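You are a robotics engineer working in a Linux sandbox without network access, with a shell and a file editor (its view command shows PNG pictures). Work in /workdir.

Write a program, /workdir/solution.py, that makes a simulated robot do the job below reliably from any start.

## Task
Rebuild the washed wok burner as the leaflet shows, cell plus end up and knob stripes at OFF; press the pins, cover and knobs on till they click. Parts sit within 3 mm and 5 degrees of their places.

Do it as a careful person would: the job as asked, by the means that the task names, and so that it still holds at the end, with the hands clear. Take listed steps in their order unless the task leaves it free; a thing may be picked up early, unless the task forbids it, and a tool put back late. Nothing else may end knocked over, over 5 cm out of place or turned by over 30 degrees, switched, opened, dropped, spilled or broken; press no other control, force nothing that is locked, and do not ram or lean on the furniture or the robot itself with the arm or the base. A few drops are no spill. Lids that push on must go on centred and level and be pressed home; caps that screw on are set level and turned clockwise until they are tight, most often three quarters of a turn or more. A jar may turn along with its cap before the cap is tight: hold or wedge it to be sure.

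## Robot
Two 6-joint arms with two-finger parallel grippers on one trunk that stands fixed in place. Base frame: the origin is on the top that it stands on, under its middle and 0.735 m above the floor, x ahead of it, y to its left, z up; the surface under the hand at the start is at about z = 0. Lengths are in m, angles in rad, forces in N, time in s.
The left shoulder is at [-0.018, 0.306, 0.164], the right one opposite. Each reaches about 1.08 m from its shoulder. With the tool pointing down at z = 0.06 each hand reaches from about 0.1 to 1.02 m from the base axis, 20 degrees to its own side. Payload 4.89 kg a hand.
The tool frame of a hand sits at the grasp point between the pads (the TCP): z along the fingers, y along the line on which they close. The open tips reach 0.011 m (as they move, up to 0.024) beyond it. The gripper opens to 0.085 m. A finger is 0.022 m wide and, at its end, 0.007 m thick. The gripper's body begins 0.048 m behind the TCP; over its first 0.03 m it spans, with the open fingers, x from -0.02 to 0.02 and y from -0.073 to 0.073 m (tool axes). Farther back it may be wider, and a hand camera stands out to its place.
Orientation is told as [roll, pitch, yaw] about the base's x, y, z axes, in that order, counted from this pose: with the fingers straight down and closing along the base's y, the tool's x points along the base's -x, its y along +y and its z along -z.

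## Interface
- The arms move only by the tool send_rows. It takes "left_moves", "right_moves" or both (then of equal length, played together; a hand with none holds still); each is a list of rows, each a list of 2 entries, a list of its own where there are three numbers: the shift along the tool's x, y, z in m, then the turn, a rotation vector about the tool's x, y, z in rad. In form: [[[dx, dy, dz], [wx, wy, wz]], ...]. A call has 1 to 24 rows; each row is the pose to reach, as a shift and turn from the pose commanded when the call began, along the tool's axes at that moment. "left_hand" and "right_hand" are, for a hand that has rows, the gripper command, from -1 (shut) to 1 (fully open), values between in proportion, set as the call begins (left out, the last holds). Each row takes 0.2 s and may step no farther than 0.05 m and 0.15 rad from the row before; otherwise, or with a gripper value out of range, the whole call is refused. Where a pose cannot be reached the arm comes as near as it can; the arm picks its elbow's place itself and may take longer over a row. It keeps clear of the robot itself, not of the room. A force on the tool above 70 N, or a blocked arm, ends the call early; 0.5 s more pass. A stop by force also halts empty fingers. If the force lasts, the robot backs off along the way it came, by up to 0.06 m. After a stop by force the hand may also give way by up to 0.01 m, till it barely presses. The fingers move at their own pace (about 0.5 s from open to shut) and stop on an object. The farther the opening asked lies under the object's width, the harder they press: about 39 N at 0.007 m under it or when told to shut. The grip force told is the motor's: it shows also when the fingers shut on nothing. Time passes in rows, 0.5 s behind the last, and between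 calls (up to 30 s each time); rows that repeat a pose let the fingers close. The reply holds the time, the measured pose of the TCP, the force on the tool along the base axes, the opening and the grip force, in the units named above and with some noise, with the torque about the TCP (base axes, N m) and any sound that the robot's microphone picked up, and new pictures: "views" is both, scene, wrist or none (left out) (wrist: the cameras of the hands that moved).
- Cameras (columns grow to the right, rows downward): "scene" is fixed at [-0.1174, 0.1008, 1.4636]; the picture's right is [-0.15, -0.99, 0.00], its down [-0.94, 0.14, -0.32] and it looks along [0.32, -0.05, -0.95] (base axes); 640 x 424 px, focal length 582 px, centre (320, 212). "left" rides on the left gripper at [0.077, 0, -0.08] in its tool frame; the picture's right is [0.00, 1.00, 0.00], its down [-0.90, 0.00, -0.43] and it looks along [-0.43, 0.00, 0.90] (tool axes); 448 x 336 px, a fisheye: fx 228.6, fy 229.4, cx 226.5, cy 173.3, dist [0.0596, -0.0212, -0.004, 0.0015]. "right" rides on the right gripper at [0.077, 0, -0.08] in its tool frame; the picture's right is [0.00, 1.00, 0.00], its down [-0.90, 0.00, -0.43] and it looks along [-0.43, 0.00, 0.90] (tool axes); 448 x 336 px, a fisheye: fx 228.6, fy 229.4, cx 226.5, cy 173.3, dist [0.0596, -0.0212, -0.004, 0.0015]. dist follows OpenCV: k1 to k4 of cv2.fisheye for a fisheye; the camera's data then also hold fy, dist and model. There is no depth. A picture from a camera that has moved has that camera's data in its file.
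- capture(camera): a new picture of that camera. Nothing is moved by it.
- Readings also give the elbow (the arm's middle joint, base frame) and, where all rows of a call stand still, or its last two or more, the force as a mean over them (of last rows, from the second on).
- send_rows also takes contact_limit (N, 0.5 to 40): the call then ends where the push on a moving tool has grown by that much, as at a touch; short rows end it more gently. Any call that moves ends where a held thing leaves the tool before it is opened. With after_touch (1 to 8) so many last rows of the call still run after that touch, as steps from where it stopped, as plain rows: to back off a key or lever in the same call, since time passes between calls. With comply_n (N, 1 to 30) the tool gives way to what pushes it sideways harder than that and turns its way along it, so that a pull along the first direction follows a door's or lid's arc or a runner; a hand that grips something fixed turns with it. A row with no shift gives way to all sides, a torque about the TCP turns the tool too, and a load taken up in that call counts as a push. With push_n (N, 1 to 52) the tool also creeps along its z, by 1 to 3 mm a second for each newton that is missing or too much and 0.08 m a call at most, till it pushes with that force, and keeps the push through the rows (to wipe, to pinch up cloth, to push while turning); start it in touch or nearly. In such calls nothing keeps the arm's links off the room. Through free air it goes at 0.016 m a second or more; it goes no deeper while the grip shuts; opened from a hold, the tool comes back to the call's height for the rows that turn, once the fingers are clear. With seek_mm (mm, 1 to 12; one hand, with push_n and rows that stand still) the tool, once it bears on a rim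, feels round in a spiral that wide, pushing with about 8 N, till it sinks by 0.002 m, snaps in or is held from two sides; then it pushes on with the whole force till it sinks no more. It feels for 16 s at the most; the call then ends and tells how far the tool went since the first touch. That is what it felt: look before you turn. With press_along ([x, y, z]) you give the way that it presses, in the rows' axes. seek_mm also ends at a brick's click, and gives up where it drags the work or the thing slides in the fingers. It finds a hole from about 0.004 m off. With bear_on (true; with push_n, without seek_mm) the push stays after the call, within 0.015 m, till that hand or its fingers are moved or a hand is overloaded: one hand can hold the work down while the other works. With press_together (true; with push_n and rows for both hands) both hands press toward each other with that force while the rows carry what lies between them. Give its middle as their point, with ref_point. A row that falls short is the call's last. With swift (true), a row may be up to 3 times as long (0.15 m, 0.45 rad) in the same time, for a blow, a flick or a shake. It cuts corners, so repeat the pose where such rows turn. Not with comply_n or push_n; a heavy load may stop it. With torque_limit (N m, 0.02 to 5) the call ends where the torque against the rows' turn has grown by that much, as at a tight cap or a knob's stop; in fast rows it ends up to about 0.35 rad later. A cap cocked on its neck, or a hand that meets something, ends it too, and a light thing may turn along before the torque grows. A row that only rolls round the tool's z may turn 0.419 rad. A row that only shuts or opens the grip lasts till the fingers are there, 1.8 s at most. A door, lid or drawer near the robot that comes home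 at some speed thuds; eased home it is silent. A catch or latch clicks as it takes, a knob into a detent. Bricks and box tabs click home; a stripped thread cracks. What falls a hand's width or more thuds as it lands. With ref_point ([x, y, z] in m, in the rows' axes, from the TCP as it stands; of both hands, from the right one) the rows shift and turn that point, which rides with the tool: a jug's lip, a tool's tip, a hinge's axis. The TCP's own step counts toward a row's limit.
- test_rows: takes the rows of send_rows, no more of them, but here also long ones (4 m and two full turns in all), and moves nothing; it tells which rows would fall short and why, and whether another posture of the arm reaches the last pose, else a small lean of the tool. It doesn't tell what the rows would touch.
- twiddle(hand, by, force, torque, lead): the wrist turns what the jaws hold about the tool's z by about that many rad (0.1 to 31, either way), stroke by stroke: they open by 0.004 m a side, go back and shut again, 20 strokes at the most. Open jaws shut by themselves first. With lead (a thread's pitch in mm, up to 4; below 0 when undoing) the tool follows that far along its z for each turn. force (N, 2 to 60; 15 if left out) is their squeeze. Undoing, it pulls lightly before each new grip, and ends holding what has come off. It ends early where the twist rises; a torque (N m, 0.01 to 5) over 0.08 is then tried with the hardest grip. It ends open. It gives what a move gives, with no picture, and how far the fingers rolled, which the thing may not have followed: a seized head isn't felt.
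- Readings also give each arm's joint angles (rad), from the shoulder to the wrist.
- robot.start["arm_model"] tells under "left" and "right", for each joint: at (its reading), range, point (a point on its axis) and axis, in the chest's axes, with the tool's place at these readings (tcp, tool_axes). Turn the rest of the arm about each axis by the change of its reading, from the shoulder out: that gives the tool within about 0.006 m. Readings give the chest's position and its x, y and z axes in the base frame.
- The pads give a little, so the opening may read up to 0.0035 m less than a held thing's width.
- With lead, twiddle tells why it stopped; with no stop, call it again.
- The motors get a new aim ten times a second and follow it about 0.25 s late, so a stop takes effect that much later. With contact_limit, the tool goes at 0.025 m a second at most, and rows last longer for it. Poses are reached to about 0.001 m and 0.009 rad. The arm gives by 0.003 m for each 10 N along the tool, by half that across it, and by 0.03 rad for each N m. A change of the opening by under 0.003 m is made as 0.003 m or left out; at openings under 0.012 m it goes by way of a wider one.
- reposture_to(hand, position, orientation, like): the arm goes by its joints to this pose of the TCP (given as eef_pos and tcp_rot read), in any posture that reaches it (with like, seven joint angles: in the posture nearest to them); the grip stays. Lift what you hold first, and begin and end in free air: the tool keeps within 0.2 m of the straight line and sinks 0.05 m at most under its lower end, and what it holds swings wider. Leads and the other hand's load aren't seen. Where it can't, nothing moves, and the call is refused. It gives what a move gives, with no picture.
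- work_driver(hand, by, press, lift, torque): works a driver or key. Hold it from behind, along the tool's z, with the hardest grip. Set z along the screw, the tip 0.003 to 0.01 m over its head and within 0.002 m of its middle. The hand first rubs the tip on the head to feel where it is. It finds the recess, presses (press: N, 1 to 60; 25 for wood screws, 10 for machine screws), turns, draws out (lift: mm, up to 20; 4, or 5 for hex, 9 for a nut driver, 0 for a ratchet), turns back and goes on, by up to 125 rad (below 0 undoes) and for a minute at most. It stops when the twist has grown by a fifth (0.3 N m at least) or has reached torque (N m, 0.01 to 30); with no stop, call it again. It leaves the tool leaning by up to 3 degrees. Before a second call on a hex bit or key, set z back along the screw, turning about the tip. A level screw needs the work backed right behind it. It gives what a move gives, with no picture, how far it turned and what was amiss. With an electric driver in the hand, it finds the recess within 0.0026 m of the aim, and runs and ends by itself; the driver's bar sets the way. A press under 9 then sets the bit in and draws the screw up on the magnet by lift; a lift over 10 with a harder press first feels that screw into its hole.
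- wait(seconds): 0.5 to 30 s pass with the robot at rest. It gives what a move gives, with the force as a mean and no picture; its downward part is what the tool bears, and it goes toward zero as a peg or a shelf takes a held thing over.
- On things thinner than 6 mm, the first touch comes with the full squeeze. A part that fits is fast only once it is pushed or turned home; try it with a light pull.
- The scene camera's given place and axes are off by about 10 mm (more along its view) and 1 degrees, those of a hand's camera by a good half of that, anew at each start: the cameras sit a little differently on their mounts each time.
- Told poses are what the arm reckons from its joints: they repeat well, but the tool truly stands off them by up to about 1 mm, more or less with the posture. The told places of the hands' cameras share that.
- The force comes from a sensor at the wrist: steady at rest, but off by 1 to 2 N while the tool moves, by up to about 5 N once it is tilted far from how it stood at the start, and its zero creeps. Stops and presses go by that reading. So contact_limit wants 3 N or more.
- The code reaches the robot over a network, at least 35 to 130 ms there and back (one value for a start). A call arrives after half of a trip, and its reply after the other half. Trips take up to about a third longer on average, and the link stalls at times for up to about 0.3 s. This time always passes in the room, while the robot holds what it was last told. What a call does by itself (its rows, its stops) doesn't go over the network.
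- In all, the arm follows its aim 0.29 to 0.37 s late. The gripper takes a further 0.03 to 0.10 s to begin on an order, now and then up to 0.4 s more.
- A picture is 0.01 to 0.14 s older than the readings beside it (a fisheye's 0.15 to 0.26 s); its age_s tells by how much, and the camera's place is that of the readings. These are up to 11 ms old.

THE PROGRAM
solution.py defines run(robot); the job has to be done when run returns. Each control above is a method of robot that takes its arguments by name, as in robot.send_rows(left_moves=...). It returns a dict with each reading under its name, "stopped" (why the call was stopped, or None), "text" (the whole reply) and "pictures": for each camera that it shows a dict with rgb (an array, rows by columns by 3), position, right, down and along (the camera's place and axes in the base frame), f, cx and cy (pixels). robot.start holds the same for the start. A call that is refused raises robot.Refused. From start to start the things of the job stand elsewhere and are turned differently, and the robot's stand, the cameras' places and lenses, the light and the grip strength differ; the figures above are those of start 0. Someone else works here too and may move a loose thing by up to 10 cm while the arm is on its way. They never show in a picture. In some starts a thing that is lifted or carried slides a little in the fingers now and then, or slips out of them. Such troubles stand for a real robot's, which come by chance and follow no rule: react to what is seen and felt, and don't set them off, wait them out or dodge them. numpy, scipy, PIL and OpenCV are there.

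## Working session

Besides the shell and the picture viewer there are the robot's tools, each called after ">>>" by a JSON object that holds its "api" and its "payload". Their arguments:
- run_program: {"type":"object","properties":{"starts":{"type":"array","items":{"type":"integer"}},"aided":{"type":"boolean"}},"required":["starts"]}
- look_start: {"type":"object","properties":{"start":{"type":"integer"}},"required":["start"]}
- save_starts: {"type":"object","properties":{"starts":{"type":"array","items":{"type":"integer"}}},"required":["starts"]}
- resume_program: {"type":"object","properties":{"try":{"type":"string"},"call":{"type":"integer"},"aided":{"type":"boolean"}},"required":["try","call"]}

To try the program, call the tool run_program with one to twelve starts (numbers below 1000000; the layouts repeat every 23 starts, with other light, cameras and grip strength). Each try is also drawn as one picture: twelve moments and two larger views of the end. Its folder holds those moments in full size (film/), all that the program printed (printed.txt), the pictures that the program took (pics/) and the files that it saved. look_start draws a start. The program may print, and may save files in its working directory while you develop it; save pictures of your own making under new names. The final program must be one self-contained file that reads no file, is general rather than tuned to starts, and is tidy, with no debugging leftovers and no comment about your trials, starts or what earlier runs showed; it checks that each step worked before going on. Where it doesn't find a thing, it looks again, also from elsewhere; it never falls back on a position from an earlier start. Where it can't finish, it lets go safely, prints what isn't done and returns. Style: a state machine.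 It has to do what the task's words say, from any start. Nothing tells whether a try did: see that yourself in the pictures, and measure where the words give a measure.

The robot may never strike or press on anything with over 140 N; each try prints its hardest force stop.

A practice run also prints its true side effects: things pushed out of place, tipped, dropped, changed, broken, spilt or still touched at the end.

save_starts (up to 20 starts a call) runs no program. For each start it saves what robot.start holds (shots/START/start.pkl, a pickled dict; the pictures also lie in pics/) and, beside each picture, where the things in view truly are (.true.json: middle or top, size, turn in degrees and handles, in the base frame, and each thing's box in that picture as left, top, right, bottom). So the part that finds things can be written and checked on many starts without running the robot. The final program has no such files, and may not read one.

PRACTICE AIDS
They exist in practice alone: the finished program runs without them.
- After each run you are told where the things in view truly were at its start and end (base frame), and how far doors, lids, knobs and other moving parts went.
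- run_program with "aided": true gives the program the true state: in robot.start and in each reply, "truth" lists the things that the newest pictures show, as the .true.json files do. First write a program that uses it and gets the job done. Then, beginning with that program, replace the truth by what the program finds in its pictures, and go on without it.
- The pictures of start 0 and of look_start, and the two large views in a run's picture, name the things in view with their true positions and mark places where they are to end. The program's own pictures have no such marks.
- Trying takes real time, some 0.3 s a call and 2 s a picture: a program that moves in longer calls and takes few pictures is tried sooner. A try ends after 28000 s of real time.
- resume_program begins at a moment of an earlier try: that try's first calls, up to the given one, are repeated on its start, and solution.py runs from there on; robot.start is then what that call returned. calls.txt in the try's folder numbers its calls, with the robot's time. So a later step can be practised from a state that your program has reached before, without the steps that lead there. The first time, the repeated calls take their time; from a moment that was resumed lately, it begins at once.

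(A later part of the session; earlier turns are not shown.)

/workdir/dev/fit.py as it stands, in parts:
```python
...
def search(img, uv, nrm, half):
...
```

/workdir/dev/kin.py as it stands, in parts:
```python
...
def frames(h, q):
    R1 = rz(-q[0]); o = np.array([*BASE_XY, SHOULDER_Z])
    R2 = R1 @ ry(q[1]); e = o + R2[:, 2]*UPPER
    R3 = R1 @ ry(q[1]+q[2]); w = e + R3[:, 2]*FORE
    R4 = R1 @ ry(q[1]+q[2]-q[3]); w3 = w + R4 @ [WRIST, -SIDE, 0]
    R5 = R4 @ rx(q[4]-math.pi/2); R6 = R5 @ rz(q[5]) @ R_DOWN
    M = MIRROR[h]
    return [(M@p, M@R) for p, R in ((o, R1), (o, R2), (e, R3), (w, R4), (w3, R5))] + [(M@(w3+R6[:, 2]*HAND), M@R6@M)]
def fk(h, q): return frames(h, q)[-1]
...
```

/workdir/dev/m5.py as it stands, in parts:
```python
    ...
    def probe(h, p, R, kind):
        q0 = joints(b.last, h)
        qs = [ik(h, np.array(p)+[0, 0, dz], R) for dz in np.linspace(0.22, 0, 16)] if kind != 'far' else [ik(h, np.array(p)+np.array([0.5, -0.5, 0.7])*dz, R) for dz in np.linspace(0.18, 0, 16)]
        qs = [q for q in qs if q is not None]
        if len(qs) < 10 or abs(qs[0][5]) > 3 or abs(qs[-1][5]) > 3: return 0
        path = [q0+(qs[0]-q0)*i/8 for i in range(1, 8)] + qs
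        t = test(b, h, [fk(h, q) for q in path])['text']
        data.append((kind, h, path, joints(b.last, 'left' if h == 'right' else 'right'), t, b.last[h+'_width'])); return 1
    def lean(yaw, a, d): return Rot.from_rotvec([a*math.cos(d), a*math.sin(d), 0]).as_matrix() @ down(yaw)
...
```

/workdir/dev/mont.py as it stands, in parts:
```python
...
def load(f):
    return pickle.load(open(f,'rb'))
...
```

View /workdir/pics/a.png

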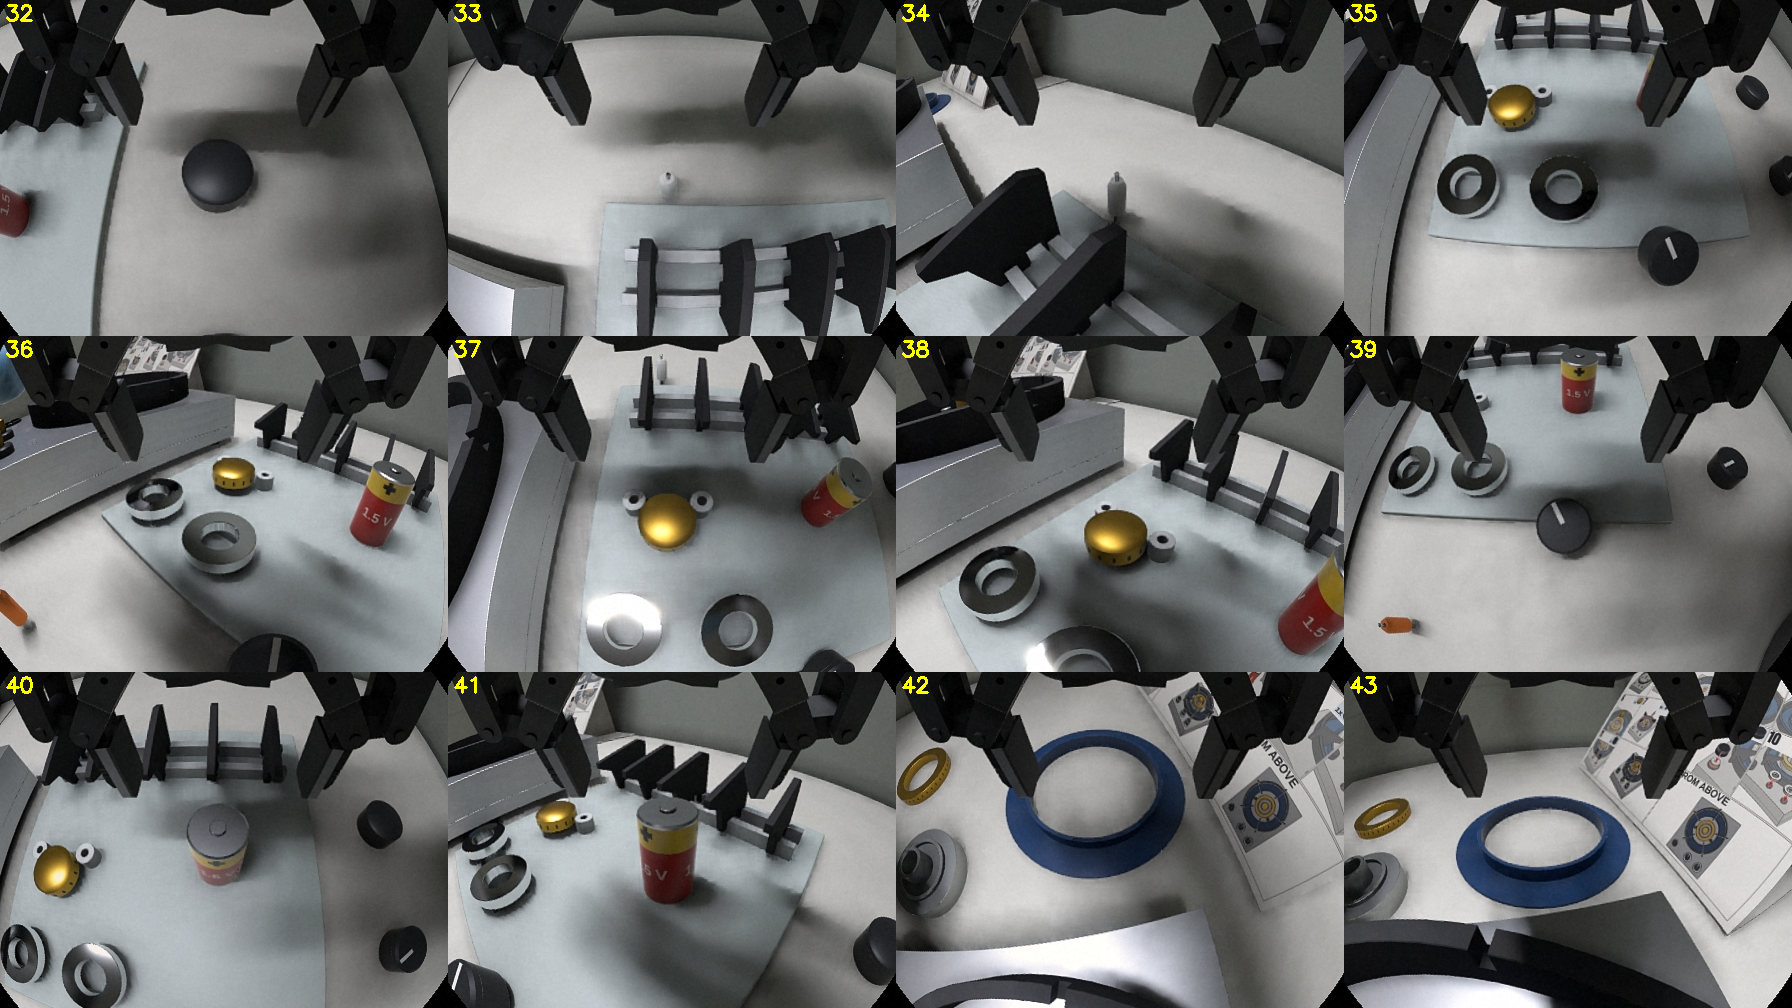

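View /workdir/pics/b.png

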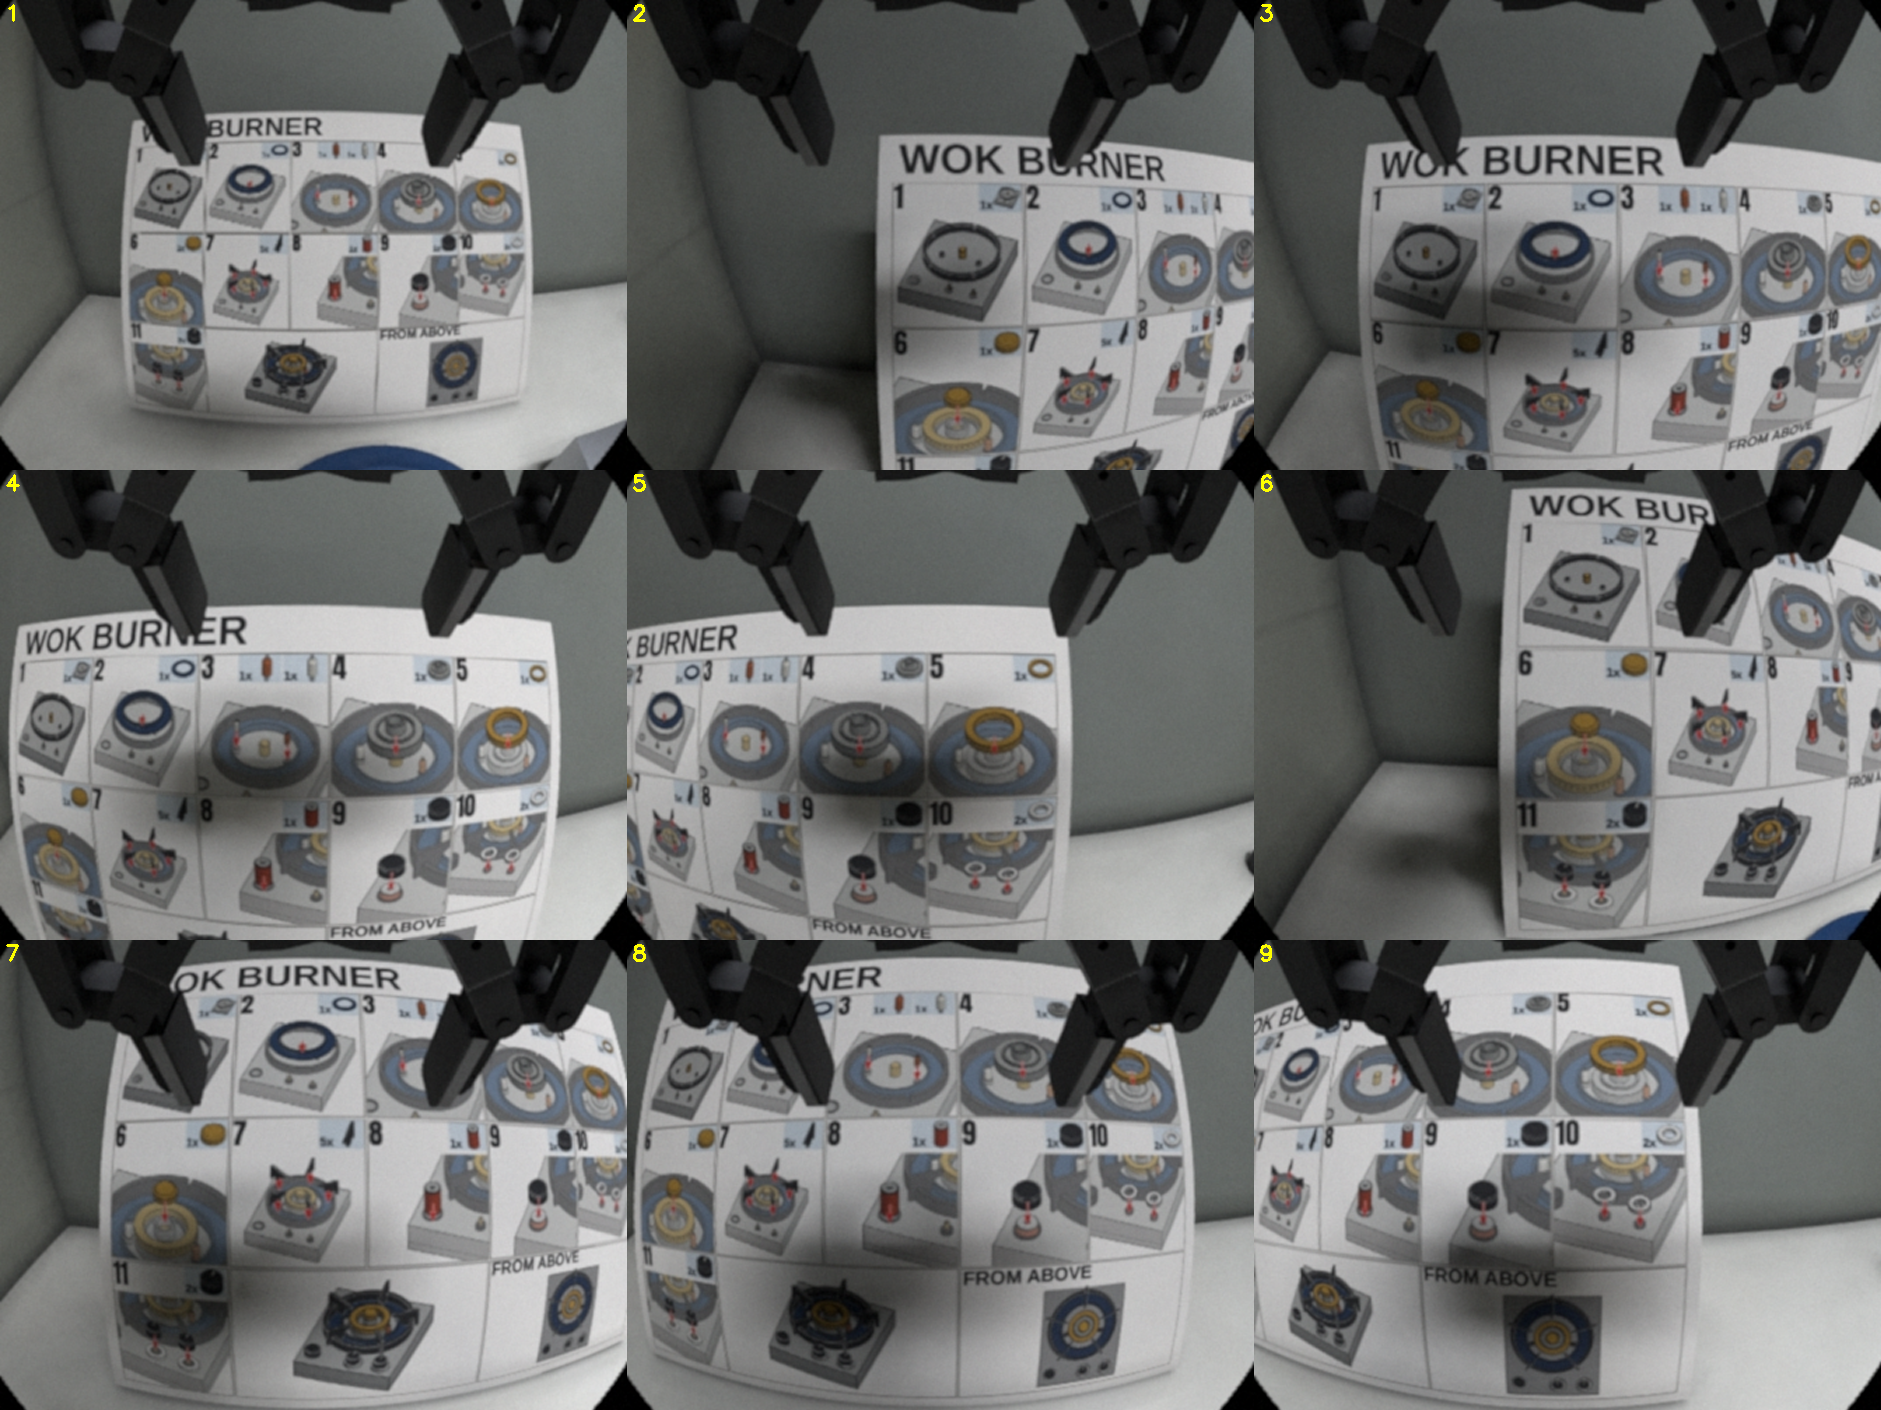

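```bash
cd /workdir; cat > dev/col_fit.py <<'E'
import pickle, re, math, numpy as np
exec(open('/workdir/dev/base.py').read()); exec(open('/workdir/dev/kin.py').read())
d = pickle.load(open('/workdir/runs/008_start1/probe.pkl','rb'))
def seg(a,b,r,n): return [(np.array(a)+(np.array(b)-a)*t, r) for t in np.linspace(0,1,n)]
LINK = {'base':(0,seg([0,0,-.164],[0,0,-.12],.07,3)), 'sh':(0,seg([0,0,-.1],[0,0,.02],.06,7)),
 'uh':(1,seg([0,-.038,0],[0,-.158,0],.06,7)), 'ua':(1,seg([0,-.138,0],[0,-.138,.4],.05,21)),
 'el':(2,seg([0,-.027,0],[0,-.147,0],.055,7)), 'fa':(2,seg([0,-.007,.01],[0,-.007,.39],.038,21)),
 'w1':(3,seg([0,.013,0],[0,-.127,0],.04,8)), 'w2':(3,seg([-.01,-.134,0],[.11,-.134,0],.04,7)),
 'w3':(5,seg([0,0,-.262],[0,0,-.17],.04,7)), 'body':(5,seg([0,0,-.15],[0,0,-.09],.0375,5)),
 'box':(5,seg([-.043,0,-.105],[-.043,0,-.093],.016,2)), 'cam':(5,seg([.06,0,-.1],[.082,0,-.097],.018,3)),
 'fing':(5,seg([0,-.058,-.06],[0,-.058,-.035],.017,3)+seg([0,.058,-.06],[0,.058,-.035],.017,3)+seg([0,-.047,-.02],[0,-.047,.003],.009,3)+seg([0,.047,-.02],[0,.047,.003],.009,3))}
def spheres(h,q):
    F = frames(h,q); out={}
    for k,(i,s) in LINK.items():
        p,R = F[i]; P=np.array([a for a,r in s])
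        out[k]=(P@R.T+p, np.array([r for a,r in s]))
    return out
def dist(A,B): return (np.linalg.norm(A[0][:,None]-B[0][None],axis=2)-A[1][:,None]-B[1][None]).min()
def selfd(h,q):
    S=spheres(h,q)
    return min((dist(S[a],S[b]),a,b) for a in ('base','sh','uh','ua') for b in ('w1','w2','w3','body','box','cam','fing'))
def selfd2(h,q):
    S=spheres(h,q)
    return min((dist(S[a],S[b]),a,b) for a in ('fa',) for b in ('body','box','cam','fing'))
def other(h,q,qo):
    S=spheres(h,q); O=spheres('left' if h=='right' else 'right',qo)
    return min((dist(S[a],O[b]),a,b) for a in S for b in O)
if __name__=='__main__':
  for kind in ('self','far','trunk'):
    rows=[]; okmin=[]
    for k,h,path,qo,t,w in d:
        if k!=kind or 'joint' in t.split(';')[0]: continue
        m = re.search(r'\(row (\d+): ([^;)]*).*?short by ([\d.]+) m', t)
        f = (lambda q: other(h,q,qo)) if kind=='far' else (lambda q: selfd(h,q))
        if m:
            n=int(m.group(1))-1
            a=f(path[n]); b=f(path[n-1]) if n else (9,)
            rows.append((round(a[0],3),round(b[0],3),a[1],a[2],n,float(m.group(3)),m.group(2)[-9:], np.round(fk(h,path[n])[0],3).tolist() if kind=='trunk' else ''))
        else: okmin.append(min(f(q) for q in path))
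    print(kind); 
    for r in sorted(rows)[::(3 if kind!='trunk' else 1)]: print('  ',r)
    print('  max', sorted(rows)[-6:])
    print('  ok', [(round(float(a),3),b,c) for a,b,c in sorted(okmin)[:14]])
E
python3 dev/col_fit.py | sed 's/np.float64//g'
```

```text
self
   ((-0.003), (-0.0), 'uh', 'fing', 16, 0.008, "ot's body", '')
   ((0.005), (0.014), 'uh', 'fing', 12, 0.005, "ot's body", '')
   ((0.007), (0.013), 'uh', 'fing', 12, 0.01, "ot's body", '')
   ((0.008), (0.02), 'uh', 'cam', 15, 0.016, "ot's body", '')
   ((0.011), (0.009), 'uh', 'fing', 18, 0.014, "ot's body", '')
   ((0.011), (0.023), 'uh', 'fing', 10, 0.014, "ot's body", '')
   ((0.013), (0.019), 'uh', 'cam', 17, 0.017, "ot's body", '')
   ((0.013), (0.025), 'uh', 'fing', 10, 0.012, "ot's body", '')
   ((0.015), (0.018), 'uh', 'box', 17, 0.016, "ot's body", '')
   ((0.015), (0.027), 'uh', 'fing', 9, 0.004, "ot's body", '')
   ((0.016), (0.016), 'uh', 'fing', 16, 0.009, "ot's body", '')
   ((0.016), (0.028), 'uh', 'fing', 10, 0.005, "ot's body", '')
   ((0.018), (0.024), 'sh', 'fing', 12, 0.013, "ot's body", '')
   ((0.018), (0.028), 'uh', 'cam', 16, 0.005, "ot's body", '')
   ((0.019), (0.026), 'uh', 'fing', 12, 0.016, "ot's body", '')
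   ((0.02), (0.028), 'uh', 'cam', 17, 0.01, "ot's body", '')
   ((0.021), (0.022), 'sh', 'fing', 13, 0.012, "ot's body", '')
   ((0.022), (0.023), 'uh', 'fing', 17, 0.013, "ot's body", '')
   ((0.022), (0.029), 'uh', 'fing', 11, 0.008, "ot's body", '')
   ((0.024), (0.025), 'uh', 'cam', 20, 0.017, "ot's body", '')
   ((0.024), (0.032), 'uh', 'fing', 10, 0.006, "ot's body", '')
   ((0.024), (0.035), 'sh', 'w1', 22, 0.017, "ot's body", '')
   ((0.025), (0.038), 'sh', 'w1', 21, 0.015, "ot's body", '')
   ((0.026), (0.026), 'uh', 'cam', 22, 0.005, "ot's body", '')
   ((0.028), (0.039), 'sh', 'w1', 21, 0.013, "ot's body", '')
   ((0.029), (0.032), 'uh', 'fing', 12, 0.011, "ot's body", '')
   ((0.031), (0.035), 'sh', 'w1', 21, 0.01, "ot's body", '')
   ((0.032), (0.043), 'sh', 'w1', 22, 0.006, "ot's body", '')
   ((0.033), (0.035), 'sh', 'w1', 21, 0.006, "ot's body", '')
   ((0.045), (0.045), 'sh', 'fing', 20, 0.011, "ot's body", '')
   ((0.052), (0.061), 'uh', 'fing', 8, 0.017, "ot's body", '')
   ((0.064), (0.107), 'uh', 'fing', 6, 0.032, "ot's body", '')
  max [((0.051), (0.095), 'uh', 'fing', 6, 0.036, "ot's body", ''), ((0.052), (0.061), 'uh', 'fing', 8, 0.017, "ot's body", ''), ((0.06), (0.094), 'uh', 'fing', 6, 0.031, "ot's body", ''), ((0.061), (0.098), 'uh', 'fing', 6, 0.006, "ot's body", ''), ((0.064), (0.107), 'uh', 'fing', 6, 0.032, "ot's body", ''), ((0.087), (0.114), 'uh', 'fing', 7, 0.025, "ot's body", '')]
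  ok [(0.006, 'uh', 'fing'), (0.013, 'uh', 'fing'), (0.021, 'uh', 'cam'), (0.023, 'uh', 'cam'), (0.026, 'uh', 'fing'), (0.026, 'uh', 'fing'), (0.027, 'uh', 'fing'), (0.027, 'uh', 'fing'), (0.03, 'uh', 'fing'), (0.031, 'uh', 'fing'), (0.032, 'uh', 'fing'), (0.033, 'uh', 'fing'), (0.033, 'base', 'fing'), (0.035, 'uh', 'cam')]
far
   ((-0.05), (-0.0), 'w3', 'box', 4, 0.062, 'other arm', '')
   ((-0.038), (-0.011), 'w2', 'fing', 5, 0.046, 'other arm', '')
   ((-0.036), (0.026), 'fing', 'uh', 7, 0.052, 'other arm', '')
   ((-0.03), (0.028), 'w3', 'ua', 7, 0.071, 'other arm', '')
   ((-0.029), (0.017), 'w2', 'box', 4, 0.032, 'other arm', '')
   ((-0.028), (0.024), 'cam', 'ua', 7, 0.042, 'other arm', '')
   ((-0.026), (0.042), 'box', 'ua', 7, 0.053, 'other arm', '')
   ((-0.024), (0.004), 'w2', 'fing', 4, 0.039, 'other arm', '')
   ((-0.024), (0.033), 'fing', 'uh', 7, 0.048, 'other arm', '')
   ((-0.022), (0.015), 'w2', 'fing', 4, 0.017, 'other arm', '')
   ((-0.019), (0.009), 'w2', 'fing', 5, 0.006, 'other arm', '')
   ((-0.017), (0.043), 'fing', 'uh', 7, 0.034, 'other arm', '')
   ((-0.015), (0.041), 'cam', 'ua', 7, 0.045, 'other arm', '')
   ((-0.014), (0.042), 'w3', 'fing', 3, 0.011, 'other arm', '')
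   ((-0.013), (0.038), 'w3', 'fing', 3, 0.007, 'other arm', '')
   ((-0.011), (0.005), 'w2', 'fing', 4, 0.03, 'other arm', '')
   ((-0.009), (-0.002), 'w3', 'ua', 11, 0.014, 'other arm', '')
   ((-0.006), (-0.0), 'w3', 'cam', 5, 0.012, 'other arm', '')
   ((-0.005), (-0.0), 'w2', 'ua', 21, 0.013, 'other arm', '')
   ((-0.004), (0.056), 'cam', 'ua', 6, 0.033, 'other arm', '')
   ((-0.003), (0.05), 'w3', 'ua', 7, 0.034, 'other arm', '')
   ((-0.002), (0.009), 'cam', 'uh', 13, 0.015, 'other arm', '')
   ((-0.002), (0.045), 'cam', 'ua', 7, 0.007, 'other arm', '')
   ((-0.001), (0.034), 'w2', 'ua', 7, 0.063, 'other arm', '')
   ((0.0), (0.009), 'cam', 'uh', 17, 0.012, 'other arm', '')
   ((0.001), (0.01), 'fing', 'uh', 12, 0.006, 'other arm', '')
   ((0.002), (0.008), 'fing', 'uh', 12, 0.015, 'other arm', '')
   ((0.002), (0.01), 'fing', 'uh', 12, 0.004, 'other arm', '')
   ((0.004), (0.014), 'box', 'uh', 12, 0.009, 'other arm', '')
   ((0.005), (0.012), 'w2', 'ua', 16, 0.012, 'other arm', '')
   ((0.005), (0.017), 'cam', 'uh', 13, 0.01, 'other arm', '')
   ((0.007), (0.012), 'fing', 'uh', 15, 0.013, 'other arm', '')
   ((0.007), (0.018), 'cam', 'uh', 17, 0.013, 'other arm', '')
   ((0.008), (0.018), 'cam', 'uh', 14, 0.01, 'other arm', '')
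   ((0.009), (0.017), 'body', 'uh', 22, 0.009, 'other arm', '')
   ((0.009), (0.058), 'cam', 'ua', 7, 0.011, 'other arm', '')
   ((0.01), (0.021), 'cam', 'uh', 11, 0.013, 'other arm', '')
   ((0.012), (0.02), 'cam', 'uh', 19, 0.01, 'other arm', '')
   ((0.014), (0.018), 'cam', 'uh', 19, 0.013, 'other arm', '')
   ((0.015), (0.022), 'cam', 'uh', 19, 0.01, 'other arm', '')
   ((0.016), (0.024), 'fing', 'uh', 12, 0.013, 'other arm', '')
   ((0.017), (0.028), 'cam', 'uh', 13, 0.013, 'other arm', '')
   ((0.02), (0.019), 'fing', 'base', 21, 0.015, "ot's body", '')
   ((0.02), (0.069), 'cam', 'ua', 7, 0.009, 'other arm', '')
   ((0.024), (0.029), 'fing', 'uh', 20, 0.004, 'other arm', '')
   ((0.025), (0.028), 'fing', 'uh', 14, 0.009, 'other arm', '')
   ((0.027), (0.028), 'body', 'uh', 18, 0.004, "ot's body", '')
   ((0.027), (0.076), 'fing', 'ua', 7, 0.012, 'other arm', '')
   ((0.029), (0.085), 'cam', 'ua', 6, 0.014, 'other arm', '')
   ((0.031), (0.086), 'fing', 'ua', 6, 0.004, 'other arm', '')
  max [((0.029), (0.085), 'cam', 'ua', 6, 0.014, 'other arm', ''), ((0.03), (0.027), 'w2', 'ua', 19, 0.006, "ot's body", ''), ((0.03), (0.037), 'w2', 'ua', 21, 0.013, 'other arm', ''), ((0.031), (0.086), 'fing', 'ua', 6, 0.004, 'other arm', ''), ((0.033), (0.088), 'w3', 'ua', 6, 0.018, 'other arm', ''), ((0.038), (0.089), 'w3', 'ua', 6, 0.013, 'other arm', '')]
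  ok [(0.013, 'w2', 'ua'), (0.014, 'w2', 'ua'), (0.018, 'w2', 'ua'), (0.022, 'body', 'uh'), (0.024, 'w2', 'ua'), (0.027, 'box', 'uh'), (0.027, 'body', 'uh'), (0.028, 'w2', 'fing'), (0.028, 'fing', 'uh'), (0.03, 'box', 'uh'), (0.032, 'body', 'uh'), (0.033, 'cam', 'uh'), (0.033, 'cam', 'uh'), (0.034, 'w2', 'fing')]
trunk
   ((0.132), (0.137), 'ua', 'w2', 22, 0.004, "ot's body", [0.04, 0.061, 0.026])
   ((0.175), (0.181), 'ua', 'w2', 17, 0.005, "ot's body", [0.056, 0.038, 0.119])
   ((0.192), (0.197), 'ua', 'w2', 19, 0.006, "ot's body", [0.063, -0.004, 0.067])
   ((0.203), (0.211), 'ua', 'w2', 13, 0.016, "ot's body", [0.03, 0.063, 0.184])
   ((0.219), (0.223), 'ua', 'w2', 19, 0.012, "ot's body", [0.096, 0.008, 0.082])
   ((0.22), (0.224), 'ua', 'w2', 22, 0.017, "ot's body", [0.065, -0.03, 0.05])
   ((0.225), (0.229), 'ua', 'w2', 20, 0.006, "ot's body", [0.046, -0.056, 0.067])
   ((0.233), (0.236), 'ua', 'w2', 21, 0.004, "ot's body", [0.033, -0.072, 0.057])
   ((0.255), (0.257), 'ua', 'w2', 22, 0.014, "ot's body", [0.05, -0.06, 0.029])
   ((0.273), (0.275), 'ua', 'w2', 16, 0.017, 'other arm', [0.062, -0.135, 0.117])
   ((0.275), (0.278), 'ua', 'w2', 14, 0.015, 'other arm', [0.086, -0.124, 0.154])
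  max [((0.22), (0.224), 'ua', 'w2', 22, 0.017, "ot's body", [0.065, -0.03, 0.05]), ((0.225), (0.229), 'ua', 'w2', 20, 0.006, "ot's body", [0.046, -0.056, 0.067]), ((0.233), (0.236), 'ua', 'w2', 21, 0.004, "ot's body", [0.033, -0.072, 0.057]), ((0.255), (0.257), 'ua', 'w2', 22, 0.014, "ot's body", [0.05, -0.06, 0.029]), ((0.273), (0.275), 'ua', 'w2', 16, 0.017, 'other arm', [0.062, -0.135, 0.117]), ((0.275), (0.278), 'ua', 'w2', 14, 0.015, 'other arm', [0.086, -0.124, 0.154])]
  ok [(0.06, 'ua', 'w2'), (0.074, 'ua', 'w2'), (0.084, 'ua', 'w2'), (0.089, 'ua', 'w2'), (0.095, 'ua', 'w2'), (0.096, 'ua', 'w2'), (0.106, 'ua', 'w2'), (0.11, 'ua', 'w2'), (0.11, 'ua', 'w2'), (0.114, 'ua', 'w2'), (0.114, 'ua', 'w2'), (0.117, 'ua', 'w2'), (0.118, 'ua', 'w2'), (0.122, 'ua', 'w2')]
```

```bash
mkdir -p /workdir/src && cd /workdir && cat > src/a_core.py <<'E'
"""Rebuilds the wok burner as its leaflet shows.

A state machine finds the case and the parts with the hand cameras, then takes each part in the
leaflet's order: look, grip, measure it in the hand, seat it by force, let go, check.
"""
import itertools
import math

import cv2
import numpy as np
from scipy.ndimage import maximum_filter
from scipy.spatial.transform import Rotation

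MM = 0.001
TURN = 2 * math.pi
UP = np.array([0.0, 0.0, 1.0])
HANDS = ('left', 'right')
OTHER = {'left': 'right', 'right': 'left'}


# ---------------------------------------------------------------- poses (4 x 4 matrices)

def shift(x=0.0, y=0.0, z=0.0):
    pose = np.eye(4)
    pose[:3, 3] = x, y, z
    return pose


def turn(axis, angle):
    """A turn about the x (0), y (1) or z (2) axis."""
    i, j = (axis + 1) % 3, (axis + 2) % 3
    pose = np.eye(4)
    pose[i, i] = pose[j, j] = math.cos(angle)
    pose[j, i], pose[i, j] = math.sin(angle), -math.sin(angle)
    return pose


def twist(vector):
    """The pose for a shift (first three numbers) and a rotation vector (last three)."""
    pose = shift(*vector[:3])
    pose[:3, :3] = cv2.Rodrigues(np.array(vector[3:6], float))[0]
    return pose


def between(a, b):
    """Shift and rotation vector that lead from pose a to pose b, in the axes of a."""
    step = inverse(a) @ b
    return step[:3, 3], Rotation.from_matrix(step[:3, :3]).as_rotvec()


def inverse(pose):
    result = np.eye(4)
    result[:3, :3] = pose[:3, :3].T
    result[:3, 3] = -pose[:3, :3].T @ pose[:3, 3]
    return result


def carry(pose, points):
    return np.asarray(points, float) @ pose[:3, :3].T + pose[:3, 3]


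def norm(vectors):
    vectors = np.asarray(vectors, float)
    return np.sqrt((vectors * vectors).sum(-1))


def unit(vectors):
    return vectors / (norm(vectors)[..., None] + 1e-12)


def heading(pose):
    return math.atan2(pose[1, 0], pose[0, 0])


def tilt(pose):
    return math.acos(np.clip(pose[2, 2], -1, 1))


def wrap(angle):
    return (angle + math.pi) % TURN - math.pi


DOWN = turn(1, math.pi)


# ---------------------------------------------------------------- kinematics

BASE = np.array([0.06, 0.42, 0.164])
UPPER, FORE, WRIST, SIDE, HAND = 0.425, 0.392, 0.100, 0.134, 0.242
MIRROR = {'left': np.eye(4), 'right': np.diag([1.0, -1.0, 1.0, 1.0])}
JOINT_LOW = np.array([-2.9, -1.6, 0.2, -1.1, 0.35, -2.98])
JOINT_HIGH = np.array([2.9, 1.9, 2.82, 4.7, 2.8, 2.98])


def link_frames(hand, q):
    """Frames of the shoulder, the upper arm, the forearm, the wrist and the tool."""
    shoulder = MIRROR[hand] @ shift(*BASE) @ turn(2, -q[0])
    upper = shoulder @ turn(1, q[1])
    fore = upper @ shift(z=UPPER) @ turn(1, q[2])
    wrist = fore @ shift(z=FORE) @ turn(1, -q[3])
    tool = (wrist @ shift(WRIST, -SIDE) @ turn(0, q[4] - math.pi / 2) @ turn(2, q[5])
            @ DOWN @ shift(z=HAND) @ MIRROR[hand])
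    return shoulder, upper, fore, wrist, tool


def tool_pose(hand, q):
    return link_frames(hand, q)[-1]


def joints_for(hand, pose):
    """The elbow-up joint angles for a tool pose, or None where it is out of reach."""
    pose = MIRROR[hand] @ pose @ MIRROR[hand]
    x, y, z = pose[:3, 3] - pose[:3, 2] * HAND - BASE
    radius = math.hypot(x, y)
    if radius < SIDE + 0.02:
        return None
    pan = -math.atan2(y, x) - math.asin(SIDE / radius)
    local = turn(2, pan) @ pose @ DOWN
    pitch = math.atan2(local[0, 2], local[2, 2])
    ahead = math.sqrt(radius ** 2 - SIDE ** 2) - WRIST * math.cos(pitch)
    z += WRIST * math.sin(pitch)
    cosine = (ahead ** 2 + z ** 2 - UPPER ** 2 - FORE ** 2) / (2 * UPPER * FORE)
    if abs(cosine) >= 1:
        return None
    elbow = math.acos(cosine)
    lift = math.atan2(ahead, z) - math.atan2(FORE * math.sin(elbow), UPPER + FORE * cosine)
    q = np.array([pan, lift, elbow, lift + elbow - pitch,
                  math.acos(np.clip(local[1, 2], -1, 1)), math.atan2(local[1, 0], local[1, 1])])
    return q if np.all((q > JOINT_LOW) & (q < JOINT_HIGH)) else None


# ---------------------------------------------------------------- the robot's body as balls

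def balls(a, b, radius, count):
    return [[*point, radius] for point in np.linspace(a, b, count)]


ARM_BALLS = [np.array(link) * MM for link in (
    balls((0, 0, -100), (0, 0, 20), 62, 4),
    balls((0, -38, 0), (0, -158, 0), 61, 4) + balls((0, -138, 50), (0, -138, 400), 52, 9),
    balls((0, -27, 0), (0, -147, 0), 57, 4) + balls((0, -7, 60), (0, -7, 390), 42, 9),
    balls((0, 13, 0), (0, -127, 0), 42, 5) + balls((20, -134, 0), (110, -134, 0), 42, 3))]
ARM_ROOT, ARM_WRIST, ARM_END = 17, 30, 38
PALM_BALLS = np.array(
    balls((0, 0, -262), (0, 0, -170), 42, 4) + balls((0, 0, -145), (0, 0, -115), 39, 2)
    + balls((0, -25, -68), (0, 25, -68), 22, 3) + balls((-42, -8, -93), (-42, 8, -93), 16, 2)
    + balls((-42, 0, -108), (50, 0, -108), 17, 2) + balls((72, 0, -98), (84, 0, -97), 19, 2)) * MM
TRUNK_BALLS = np.array(
    balls((0, 0, 0), (0, 0, 0), 52, 1) + balls((0, 0, 40), (0, 0, 70), 35, 2)
    + balls((-60, 0, 95), (68, 0, 95), 31, 6) + balls((-15, 0, 130), (-100, 0, 800), 35, 18)
    + balls((-100, -50, 850), (-100, 50, 850), 100, 2)) * MM


def fingertip(width):
    """How far the fingertips reach beyond the TCP at this opening."""
    return 0.0248 - 2.5 * (width - 0.012) ** 2


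def finger_balls(width):
    side, tip = width / 2 / MM, fingertip(width) / MM
    finger = [ball for x in (-8, 0, 8) for ball in
              balls((x, side + 3.5, tip - 3.5), (x, side + 3.5, tip - 34), 3.5, 5)
              + balls((x, side + 9, tip - 10), (x, side + 9, tip - 34), 3.7, 4)]
    for x in (-7, 7):
        finger += balls((x, side + 10, tip - 46), (x, side + 20, tip - 54), 12, 2)
        finger += balls((x, side + 22, tip - 62), (x, 40 + side / 3, -68), 14, 2)
    finger = np.array(finger) * MM
    return np.vstack([finger, finger * [1, -1, 1, 1]])


def placed(pose, some_balls):
    return np.column_stack([carry(pose, some_balls[:, :3]), some_balls[:, 3]])


def body_balls(hand, q, tool_balls):
    return np.vstack([placed(frame, link) for frame, link
                      in zip(link_frames(hand, q), ARM_BALLS + [tool_balls])])


def ball_gap(a, b):
    squares = (a[:, :3] ** 2).sum(1)[:, None] + (b[:, :3] ** 2).sum(1) - 2 * a[:, :3] @ b[:, :3].T
    return (np.sqrt(np.maximum(squares, 0)) - a[:, 3:] - b[:, 3]).min()


# ---------------------------------------------------------------- things as boxes and tubes

def box(low, high):
    """A solid: its pose, its half sizes and, for a tube, the middle radius of its wall."""
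    low, high = np.array(low) * MM, np.array(high) * MM
    return shift(*(low + high) / 2), (high - low) / 2, -1.0


def tube(inner, outer, bottom, top, x=0, y=0):
    wall = (outer - inner) / 2 if inner else outer
    return (shift(x * MM, y * MM, (bottom + top) / 2 * MM),
            np.array([wall, wall, (top - bottom) / 2]) * MM, (outer - wall) * MM)


def moved(pose, solids):
    return [(pose @ place, half, middle) for place, half, middle in solids]


class Solids:
    """Answers distance and line-of-sight questions for many solids at once."""

    def __init__(self, solids):
        back = np.array([inverse(solid[0]) for solid in solids])
        self.axes, self.offset = back[:, :3, :3].reshape(-1, 3).T, back[:, :3, 3]
        self.half = np.array([solid[1] for solid in solids])
        self.middle = np.array([solid[2] for solid in solids])
        self.round = self.middle >= 0

    def local(self, points):
        return (points @ self.axes).reshape(len(points), -1, 3) + self.offset

    def gap(self, some_balls):
        local = np.abs(self.local(some_balls[:, :3]))
        radial = np.abs(np.hypot(local[..., 0], local[..., 1]) - self.middle)
        local[..., 0] = np.where(self.round, radial, local[..., 0])
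        local[:, self.round, 1] = -1
        over = local - self.half
        distance = norm(np.maximum(over, 0)) + np.minimum(over.max(-1), 0)
        return (distance.min(1) - some_balls[:, 3]).min()

    def hide(self, points, eye):
        """Which of the points can't be seen from the eye."""
        start = self.local(points)
        ray = self.local(eye[None]) - start + 1e-9
        half = self.half - 0.3 * MM
        near = np.minimum((-half - start) / ray, (half - start) / ray)
        far = np.maximum((-half - start) / ray, (half - start) / ray)
        enter = np.maximum(np.where(self.round, near[..., 2], near.max(-1)), 0)
        leave = np.minimum(np.where(self.round, far[..., 2], far.min(-1)), 1)
        start, ray = start[..., :2], ray[..., :2]
        closest = np.clip(-(start * ray).sum(-1) / (ray * ray).sum(-1), enter, leave)
        radii = [norm(start + ray * t[..., None]) for t in (closest, enter, leave)]
        in_wall = ((radii[0] < self.middle + half[:, 0])
                   & (np.maximum(radii[1], radii[2]) > self.middle - half[:, 0]))
        return ((enter < leave) & (in_wall | ~self.round)).any(1)
E
cat > src/b_motion.py <<'E'


# ---------------------------------------------------------------- moving the arms

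OPEN = 0.085
OWN_GAP = 0.034
TRAVEL_GAP = 0.02


class Trouble(Exception):
    """A step did not work out; the state machine decides what to try next."""


class Arms:
    """Plans and runs the arms' moves and keeps their latest readings."""

    def __init__(self, robot):
        self.robot = robot
        self.reply = robot.start
        self.load = {hand: np.zeros((0, 4)) for hand in HANDS}
        self.random = np.random.default_rng(0)

    def pose(self, hand):
        pose = shift(*self.reply[hand + '_eef_pos'])
        pose[:3, :3] = Rotation.from_euler('xyz', self.reply[hand + '_tcp_rot']).as_matrix()
        return pose @ DOWN

    def joints(self, hand):
        return np.delete(np.array(self.reply[hand + '_joint angles']), 2)

    def width(self, hand):
        return self.reply[hand + '_width']

    def force(self, hand):
        return np.array(self.reply[hand + '_wrist_force'])

    def tool_balls(self, hand, width=None):
        fingers = finger_balls(self.width(hand) if width is None else width)
        return np.vstack([PALM_BALLS, fingers, self.load[hand]])

    def balls(self, hand):
        return body_balls(hand, self.joints(hand), self.tool_balls(hand))

    def gauge(self, hand, solids, tool_balls=None, other_joints=None):
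        """A function of joint angles: the gap to the solids, and the spare gap to the robot."""
        other = OTHER[hand]
        tool_balls = self.tool_balls(hand) if tool_balls is None else tool_balls
        other_joints = self.joints(other) if other_joints is None else other_joints
        others = body_balls(other, other_joints, self.tool_balls(other))
        others = np.vstack([others, TRUNK_BALLS - [0, 0, 0, 0.008]])

        def gaps(q):
            body = body_balls(hand, q, tool_balls)
            own = min(ball_gap(body[ARM_WRIST:], body[:ARM_ROOT]), ball_gap(body[4:], others))
            return solids.gap(body[8:]), own - OWN_GAP
        return gaps

    def route(self, hand, goal, gaps):
        """Joint waypoints from here to the goal that keep clear, or None."""
        start = self.joints(hand)
        least = np.minimum(np.minimum(gaps(start), gaps(goal)) - 0.004, [TRAVEL_GAP, 0])

        def clear(path):
            steps = spread(path, 0.04)
            return all(np.all(gaps(q) >= least) for q in steps[::5] + steps)

        def raised(q, height):
            return joints_for(hand, shift(z=height) @ tool_pose(hand, q))

        if clear([start, goal]):
            return [start, goal]
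        tops = [tool_pose(hand, q)[2, 3] for q in (start, goal)]
        for height in (0, 0.04, 0.1, 0.2):
            path = [start, raised(start, max(tops) + height - tops[0]),
                    raised(goal, max(tops) + height - tops[1]), goal]
            if all(q is not None for q in path) and clear(path):
                return path
        for attempt in range(300):
            vias = [start + (goal - start) * share + self.detour(0.2 + attempt / 400)
                    for share in ((0.5,), (0.1, 0.9))[attempt % 2]]
            path = [start, *np.clip(vias, JOINT_LOW, JOINT_HIGH), goal]
            if clear(path):
                return path
        return None

    def detour(self, size):
        """A random change of the joints that keeps the tool's lean."""
        pan, lift, elbow = self.random.normal(0, size, 3)
        return np.array([pan, lift, elbow, lift + elbow, 0, 0])

    def rows(self, hand, poses):
        here = self.pose(hand)
        return [[part.tolist() for part in between(here, pose)] for pose in poses]

    def reaches(self, hand, poses):
        """Asks the robot whether it can pass through these poses."""
        poses = [poses[i] for i in np.unique(np.linspace(0, len(poses) - 1, 24).round().astype(int))]
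        try:
            reply = self.robot.test_rows(**{hand + '_moves': self.rows(hand, poses)})
        except self.robot.Refused:
            return False
        return 'every row' in reply['text']

    def send(self, hand, poses, width=None, **options):
        """Runs the poses as rows and tells why they were stopped, if they were."""
        if width is not None:
            options[hand + '_hand'] = float(np.clip(2 * width / OPEN - 1, -1, 1))
        for first in range(0, len(poses), 24):
            options[hand + '_moves'] = self.rows(hand, poses[first:first + 24])
            try:
                self.reply = self.robot.send_rows(**options)
            except self.robot.Refused as refusal:
                raise Trouble(f'a move was refused: {refusal}') from refusal
            if self.reply['stopped']:
                return self.reply['stopped']
            if 'out of reach' in self.reply['text']:
                return 'out of reach'
        return None

    def line(self, hand, goal, step=0.04, rest=1, **options):
        """Moves the tool straight to a pose."""
        here = self.pose(hand)
        move, spin = between(here, goal)
        count = max(1, math.ceil(max(norm(move) / step, norm(spin) / 0.13)))
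        poses = [here @ twist(np.r_[move, spin] * i / count) for i in range(1, count + 1)]
        return self.send(hand, poses + [goal] * rest, **options)

    def grip(self, hand, width, rest=3):
        return self.send(hand, [self.pose(hand)] * rest, width=width)

    def follow(self, hand, path, rest=2, **options):
        """Moves the arm along joint waypoints, setting off and arriving gently."""
        offset = self.pose(hand) @ inverse(tool_pose(hand, path[0]))
        fine = [offset @ tool_pose(hand, q) for q in spread(path, 0.008)]
        steps = [between(a, b) for a, b in zip(fine, fine[1:])]
        way = np.cumsum([0] + [max(norm(move) / 0.04, norm(spin) / 0.13) for move, spin in steps])
        marks = np.linspace(0.35, way[-1] - 0.3, math.ceil(way[-1] + 0.35)) if way[-1] > 0.7 else []
        poses = [fine[i] for i in np.searchsorted(way, marks)]
        return self.send(hand, poses + [fine[-1]] * (rest + 1), **options)


def spread(path, step):
    """The joint path with points no farther apart than the step."""
    points = [path[0]]
    for a, b in zip(path, path[1:]):
        points += list(np.linspace(a, b, math.ceil(np.abs(b - a).max() / step) + 1)[1:])
    return points
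E
cat > dev/t_core.py <<'E'
import pickle,time
exec(open('/workdir/src/a_core.py').read()); exec(open('/workdir/src/b_motion.py').read())
class R: pass
for s in range(0,23):
    r=R(); r.start=pickle.load(open(f'/workdir/shots/{s}/start.pkl','rb')); a=Arms(r)
    out=[]
    for h in HANDS:
        q=a.joints(h); m,sp=between(a.pose(h),tool_pose(h,q)); q2=joints_for(h,a.pose(h))
        B=a.balls(h)
        out+=[h,(norm(m)*1000).round(1),norm(sp).round(3),None if q2 is None else np.abs(q2-q).max().round(3),q.round(1),(B[:,1]-B[:,3]).min().round(2),(B[:,1]+B[:,3]).max().round(2)]
    print(s,*out)
print([len(x) for x in ARM_BALLS], len(PALM_BALLS), len(finger_balls(.08)))
S=Solids([box((0,0,0),(10,10,10))]*40); g=a.gauge('left',S); t=time.time()
for i in range(100): g(a.joints('left'))
print((time.time()-t)*10,'ms')
E
python3 dev/t_core.py
```

```text
0 left 0.2 0.001 0.001 [0.6 0.2 1.4 1.7 1.6 0.6] -0.11 0.48 right 0.4 0.002 0.002 [-0.6 -0.6  2.   1.4  1.6 -0.6] -0.55 -0.11
1 left 1.0 0.0 0.002 [0.1 0.1 1.5 1.6 1.6 0.1] 0.15 0.48 right 0.7 0.002 0.002 [ 0.1 -0.1  1.8  1.7  1.6  0.1] -0.48 -0.17
2 left 0.7 0.001 0.001 [0.7 0.1 1.5 1.6 1.6 0.7] -0.1 0.48 right 0.7 0.002 0.001 [-1.8 -0.7  2.1  1.4  1.6 -1.8] -0.74 -0.11
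3 left 0.7 0.002 0.002 [0.7 0.2 1.3 1.5 1.6 0.7] -0.13 0.48 right 0.9 0.003 0.003 [-1.8 -0.6  1.9  1.3  1.6 -1.8] -0.74 -0.12
4 left 0.9 0.002 0.001 [0.7 0.2 1.3 1.5 1.6 0.7] -0.14 0.48 right 0.5 0.001 0.001 [-1.8 -0.7  1.9  1.3  1.6 -1.8] -0.74 -0.12
5 left 0.3 0.0 0.0 [0.5 0.4 1.1 1.5 1.6 0.5] -0.11 0.48 right 0.5 0.001 0.001 [-1.3 -0.5  2.   1.5  1.6 -1.3] -0.74 -0.13
6 left 0.9 0.003 0.002 [0.4 0.3 1.2 1.4 1.6 0.4] -0.02 0.48 right 0.3 0.001 0.001 [-0.4  0.   1.6  1.6  1.6 -0.4] -0.63 -0.21
7 left 0.4 0.002 0.003 [0.5 0.4 1.1 1.5 1.6 0.5] -0.08 0.48 right 0.3 0.001 0.001 [-0.8 -0.4  1.9  1.5  1.6 -0.8] -0.62 -0.13
8 left 0.8 0.001 0.001 [0.2 0.  1.5 1.5 1.6 0.2] 0.11 0.48 right 0.2 0.001 0.002 [-0.  -0.1  1.8  1.7  1.6 -0. ] -0.49 -0.2
9 left 0.5 0.0 0.001 [0.5 0.5 1.1 1.6 1.6 0.5] -0.12 0.48 right 0.5 0.0 0.001 [-0.5 -0.3  1.8  1.5  1.6 -0.5] -0.59 -0.16
10 left 1.1 0.002 0.001 [0.3 0.2 1.5 1.7 1.6 0.3] 0.02 0.48 right 0.5 0.001 0.001 [-0.4 -0.5  2.1  1.6  1.6 -0.4] -0.55 -0.16
11 left 0.4 0.001 0.001 [0.2 0.1 1.5 1.6 1.6 0.2] 0.11 0.48 right 1.0 0.001 0.002 [-0.1 -0.3  1.8  1.6  1.6 -0.1] -0.51 -0.2
12 left 0.8 0.002 0.002 [0.6 0.3 1.4 1.7 1.6 0.6] -0.12 0.48 right 0.5 0.0 0.001 [-0.5 -0.5  1.9  1.4  1.6 -0.5] -0.55 -0.13
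13 left 0.7 0.002 0.001 [0.3 0.1 1.5 1.6 1.6 0.3] 0.06 0.48 right 0.6 0.002 0.001 [-0.   0.2  1.5  1.7  1.6 -0. ] -0.48 -0.2
14 left 0.7 0.001 0.002 [0.2 0.  1.6 1.6 1.6 0.2] 0.11 0.48 right 0.7 0.002 0.001 [-0.1  0.   1.6  1.6  1.6 -0.1] -0.51 -0.2
15 left 0.4 0.002 0.002 [0.7 0.1 1.4 1.6 1.6 0.7] -0.11 0.48 right 0.3 0.001 0.001 [-1.3 -0.2  1.8  1.6  1.6 -1.3] -0.85 -0.24
16 left 0.5 0.0 0.001 [0.3 0.2 1.5 1.6 1.6 0.3] 0.02 0.48 right 0.5 0.0 0.001 [-0.2 -0.3  1.8  1.5  1.6 -0.2] -0.52 -0.2
17 left 0.9 0.001 0.001 [0.4 0.2 1.2 1.5 1.6 0.4] -0.0 0.48 right 0.2 0.0 0.001 [ 0.1 -0.1  1.7  1.6  1.6  0.1] -0.48 -0.18
18 left 0.8 0.001 0.001 [0.3 0.4 1.2 1.7 1.6 0.3] -0.01 0.48 right 0.1 0.0 0.0 [-0.4 -0.1  1.6  1.5  1.6 -0.4] -0.59 -0.21
19 left 0.4 0.0 0.001 [0.5 0.4 1.2 1.6 1.6 0.5] -0.1 0.48 right 0.7 0.002 0.001 [-0.5 -0.4  1.9  1.5  1.6 -0.5] -0.6 -0.16
20 left 0.5 0.0 0.001 [0.7 0.2 1.4 1.6 1.6 0.7] -0.14 0.48 right 0.4 0.0 0.001 [-1.7 -0.6  2.   1.4  1.6 -1.7] -0.75 -0.12
21 left 1.2 0.003 0.002 [0.7 0.2 1.3 1.5 1.6 0.7] -0.13 0.48 right 0.9 0.003 0.001 [-1.7 -0.6  2.   1.4  1.6 -1.7] -0.75 -0.12
22 left 0.4 0.002 0.001 [0.7 0.4 1.2 1.5 1.6 0.7] -0.17 0.48 right 0.6 0.0 0.002 [-1.7 -0.7  2.1  1.4  1.6 -1.7] -0.75 -0.11
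[4, 13, 13, 8] 15 70
0.6095600128173828 ms
```

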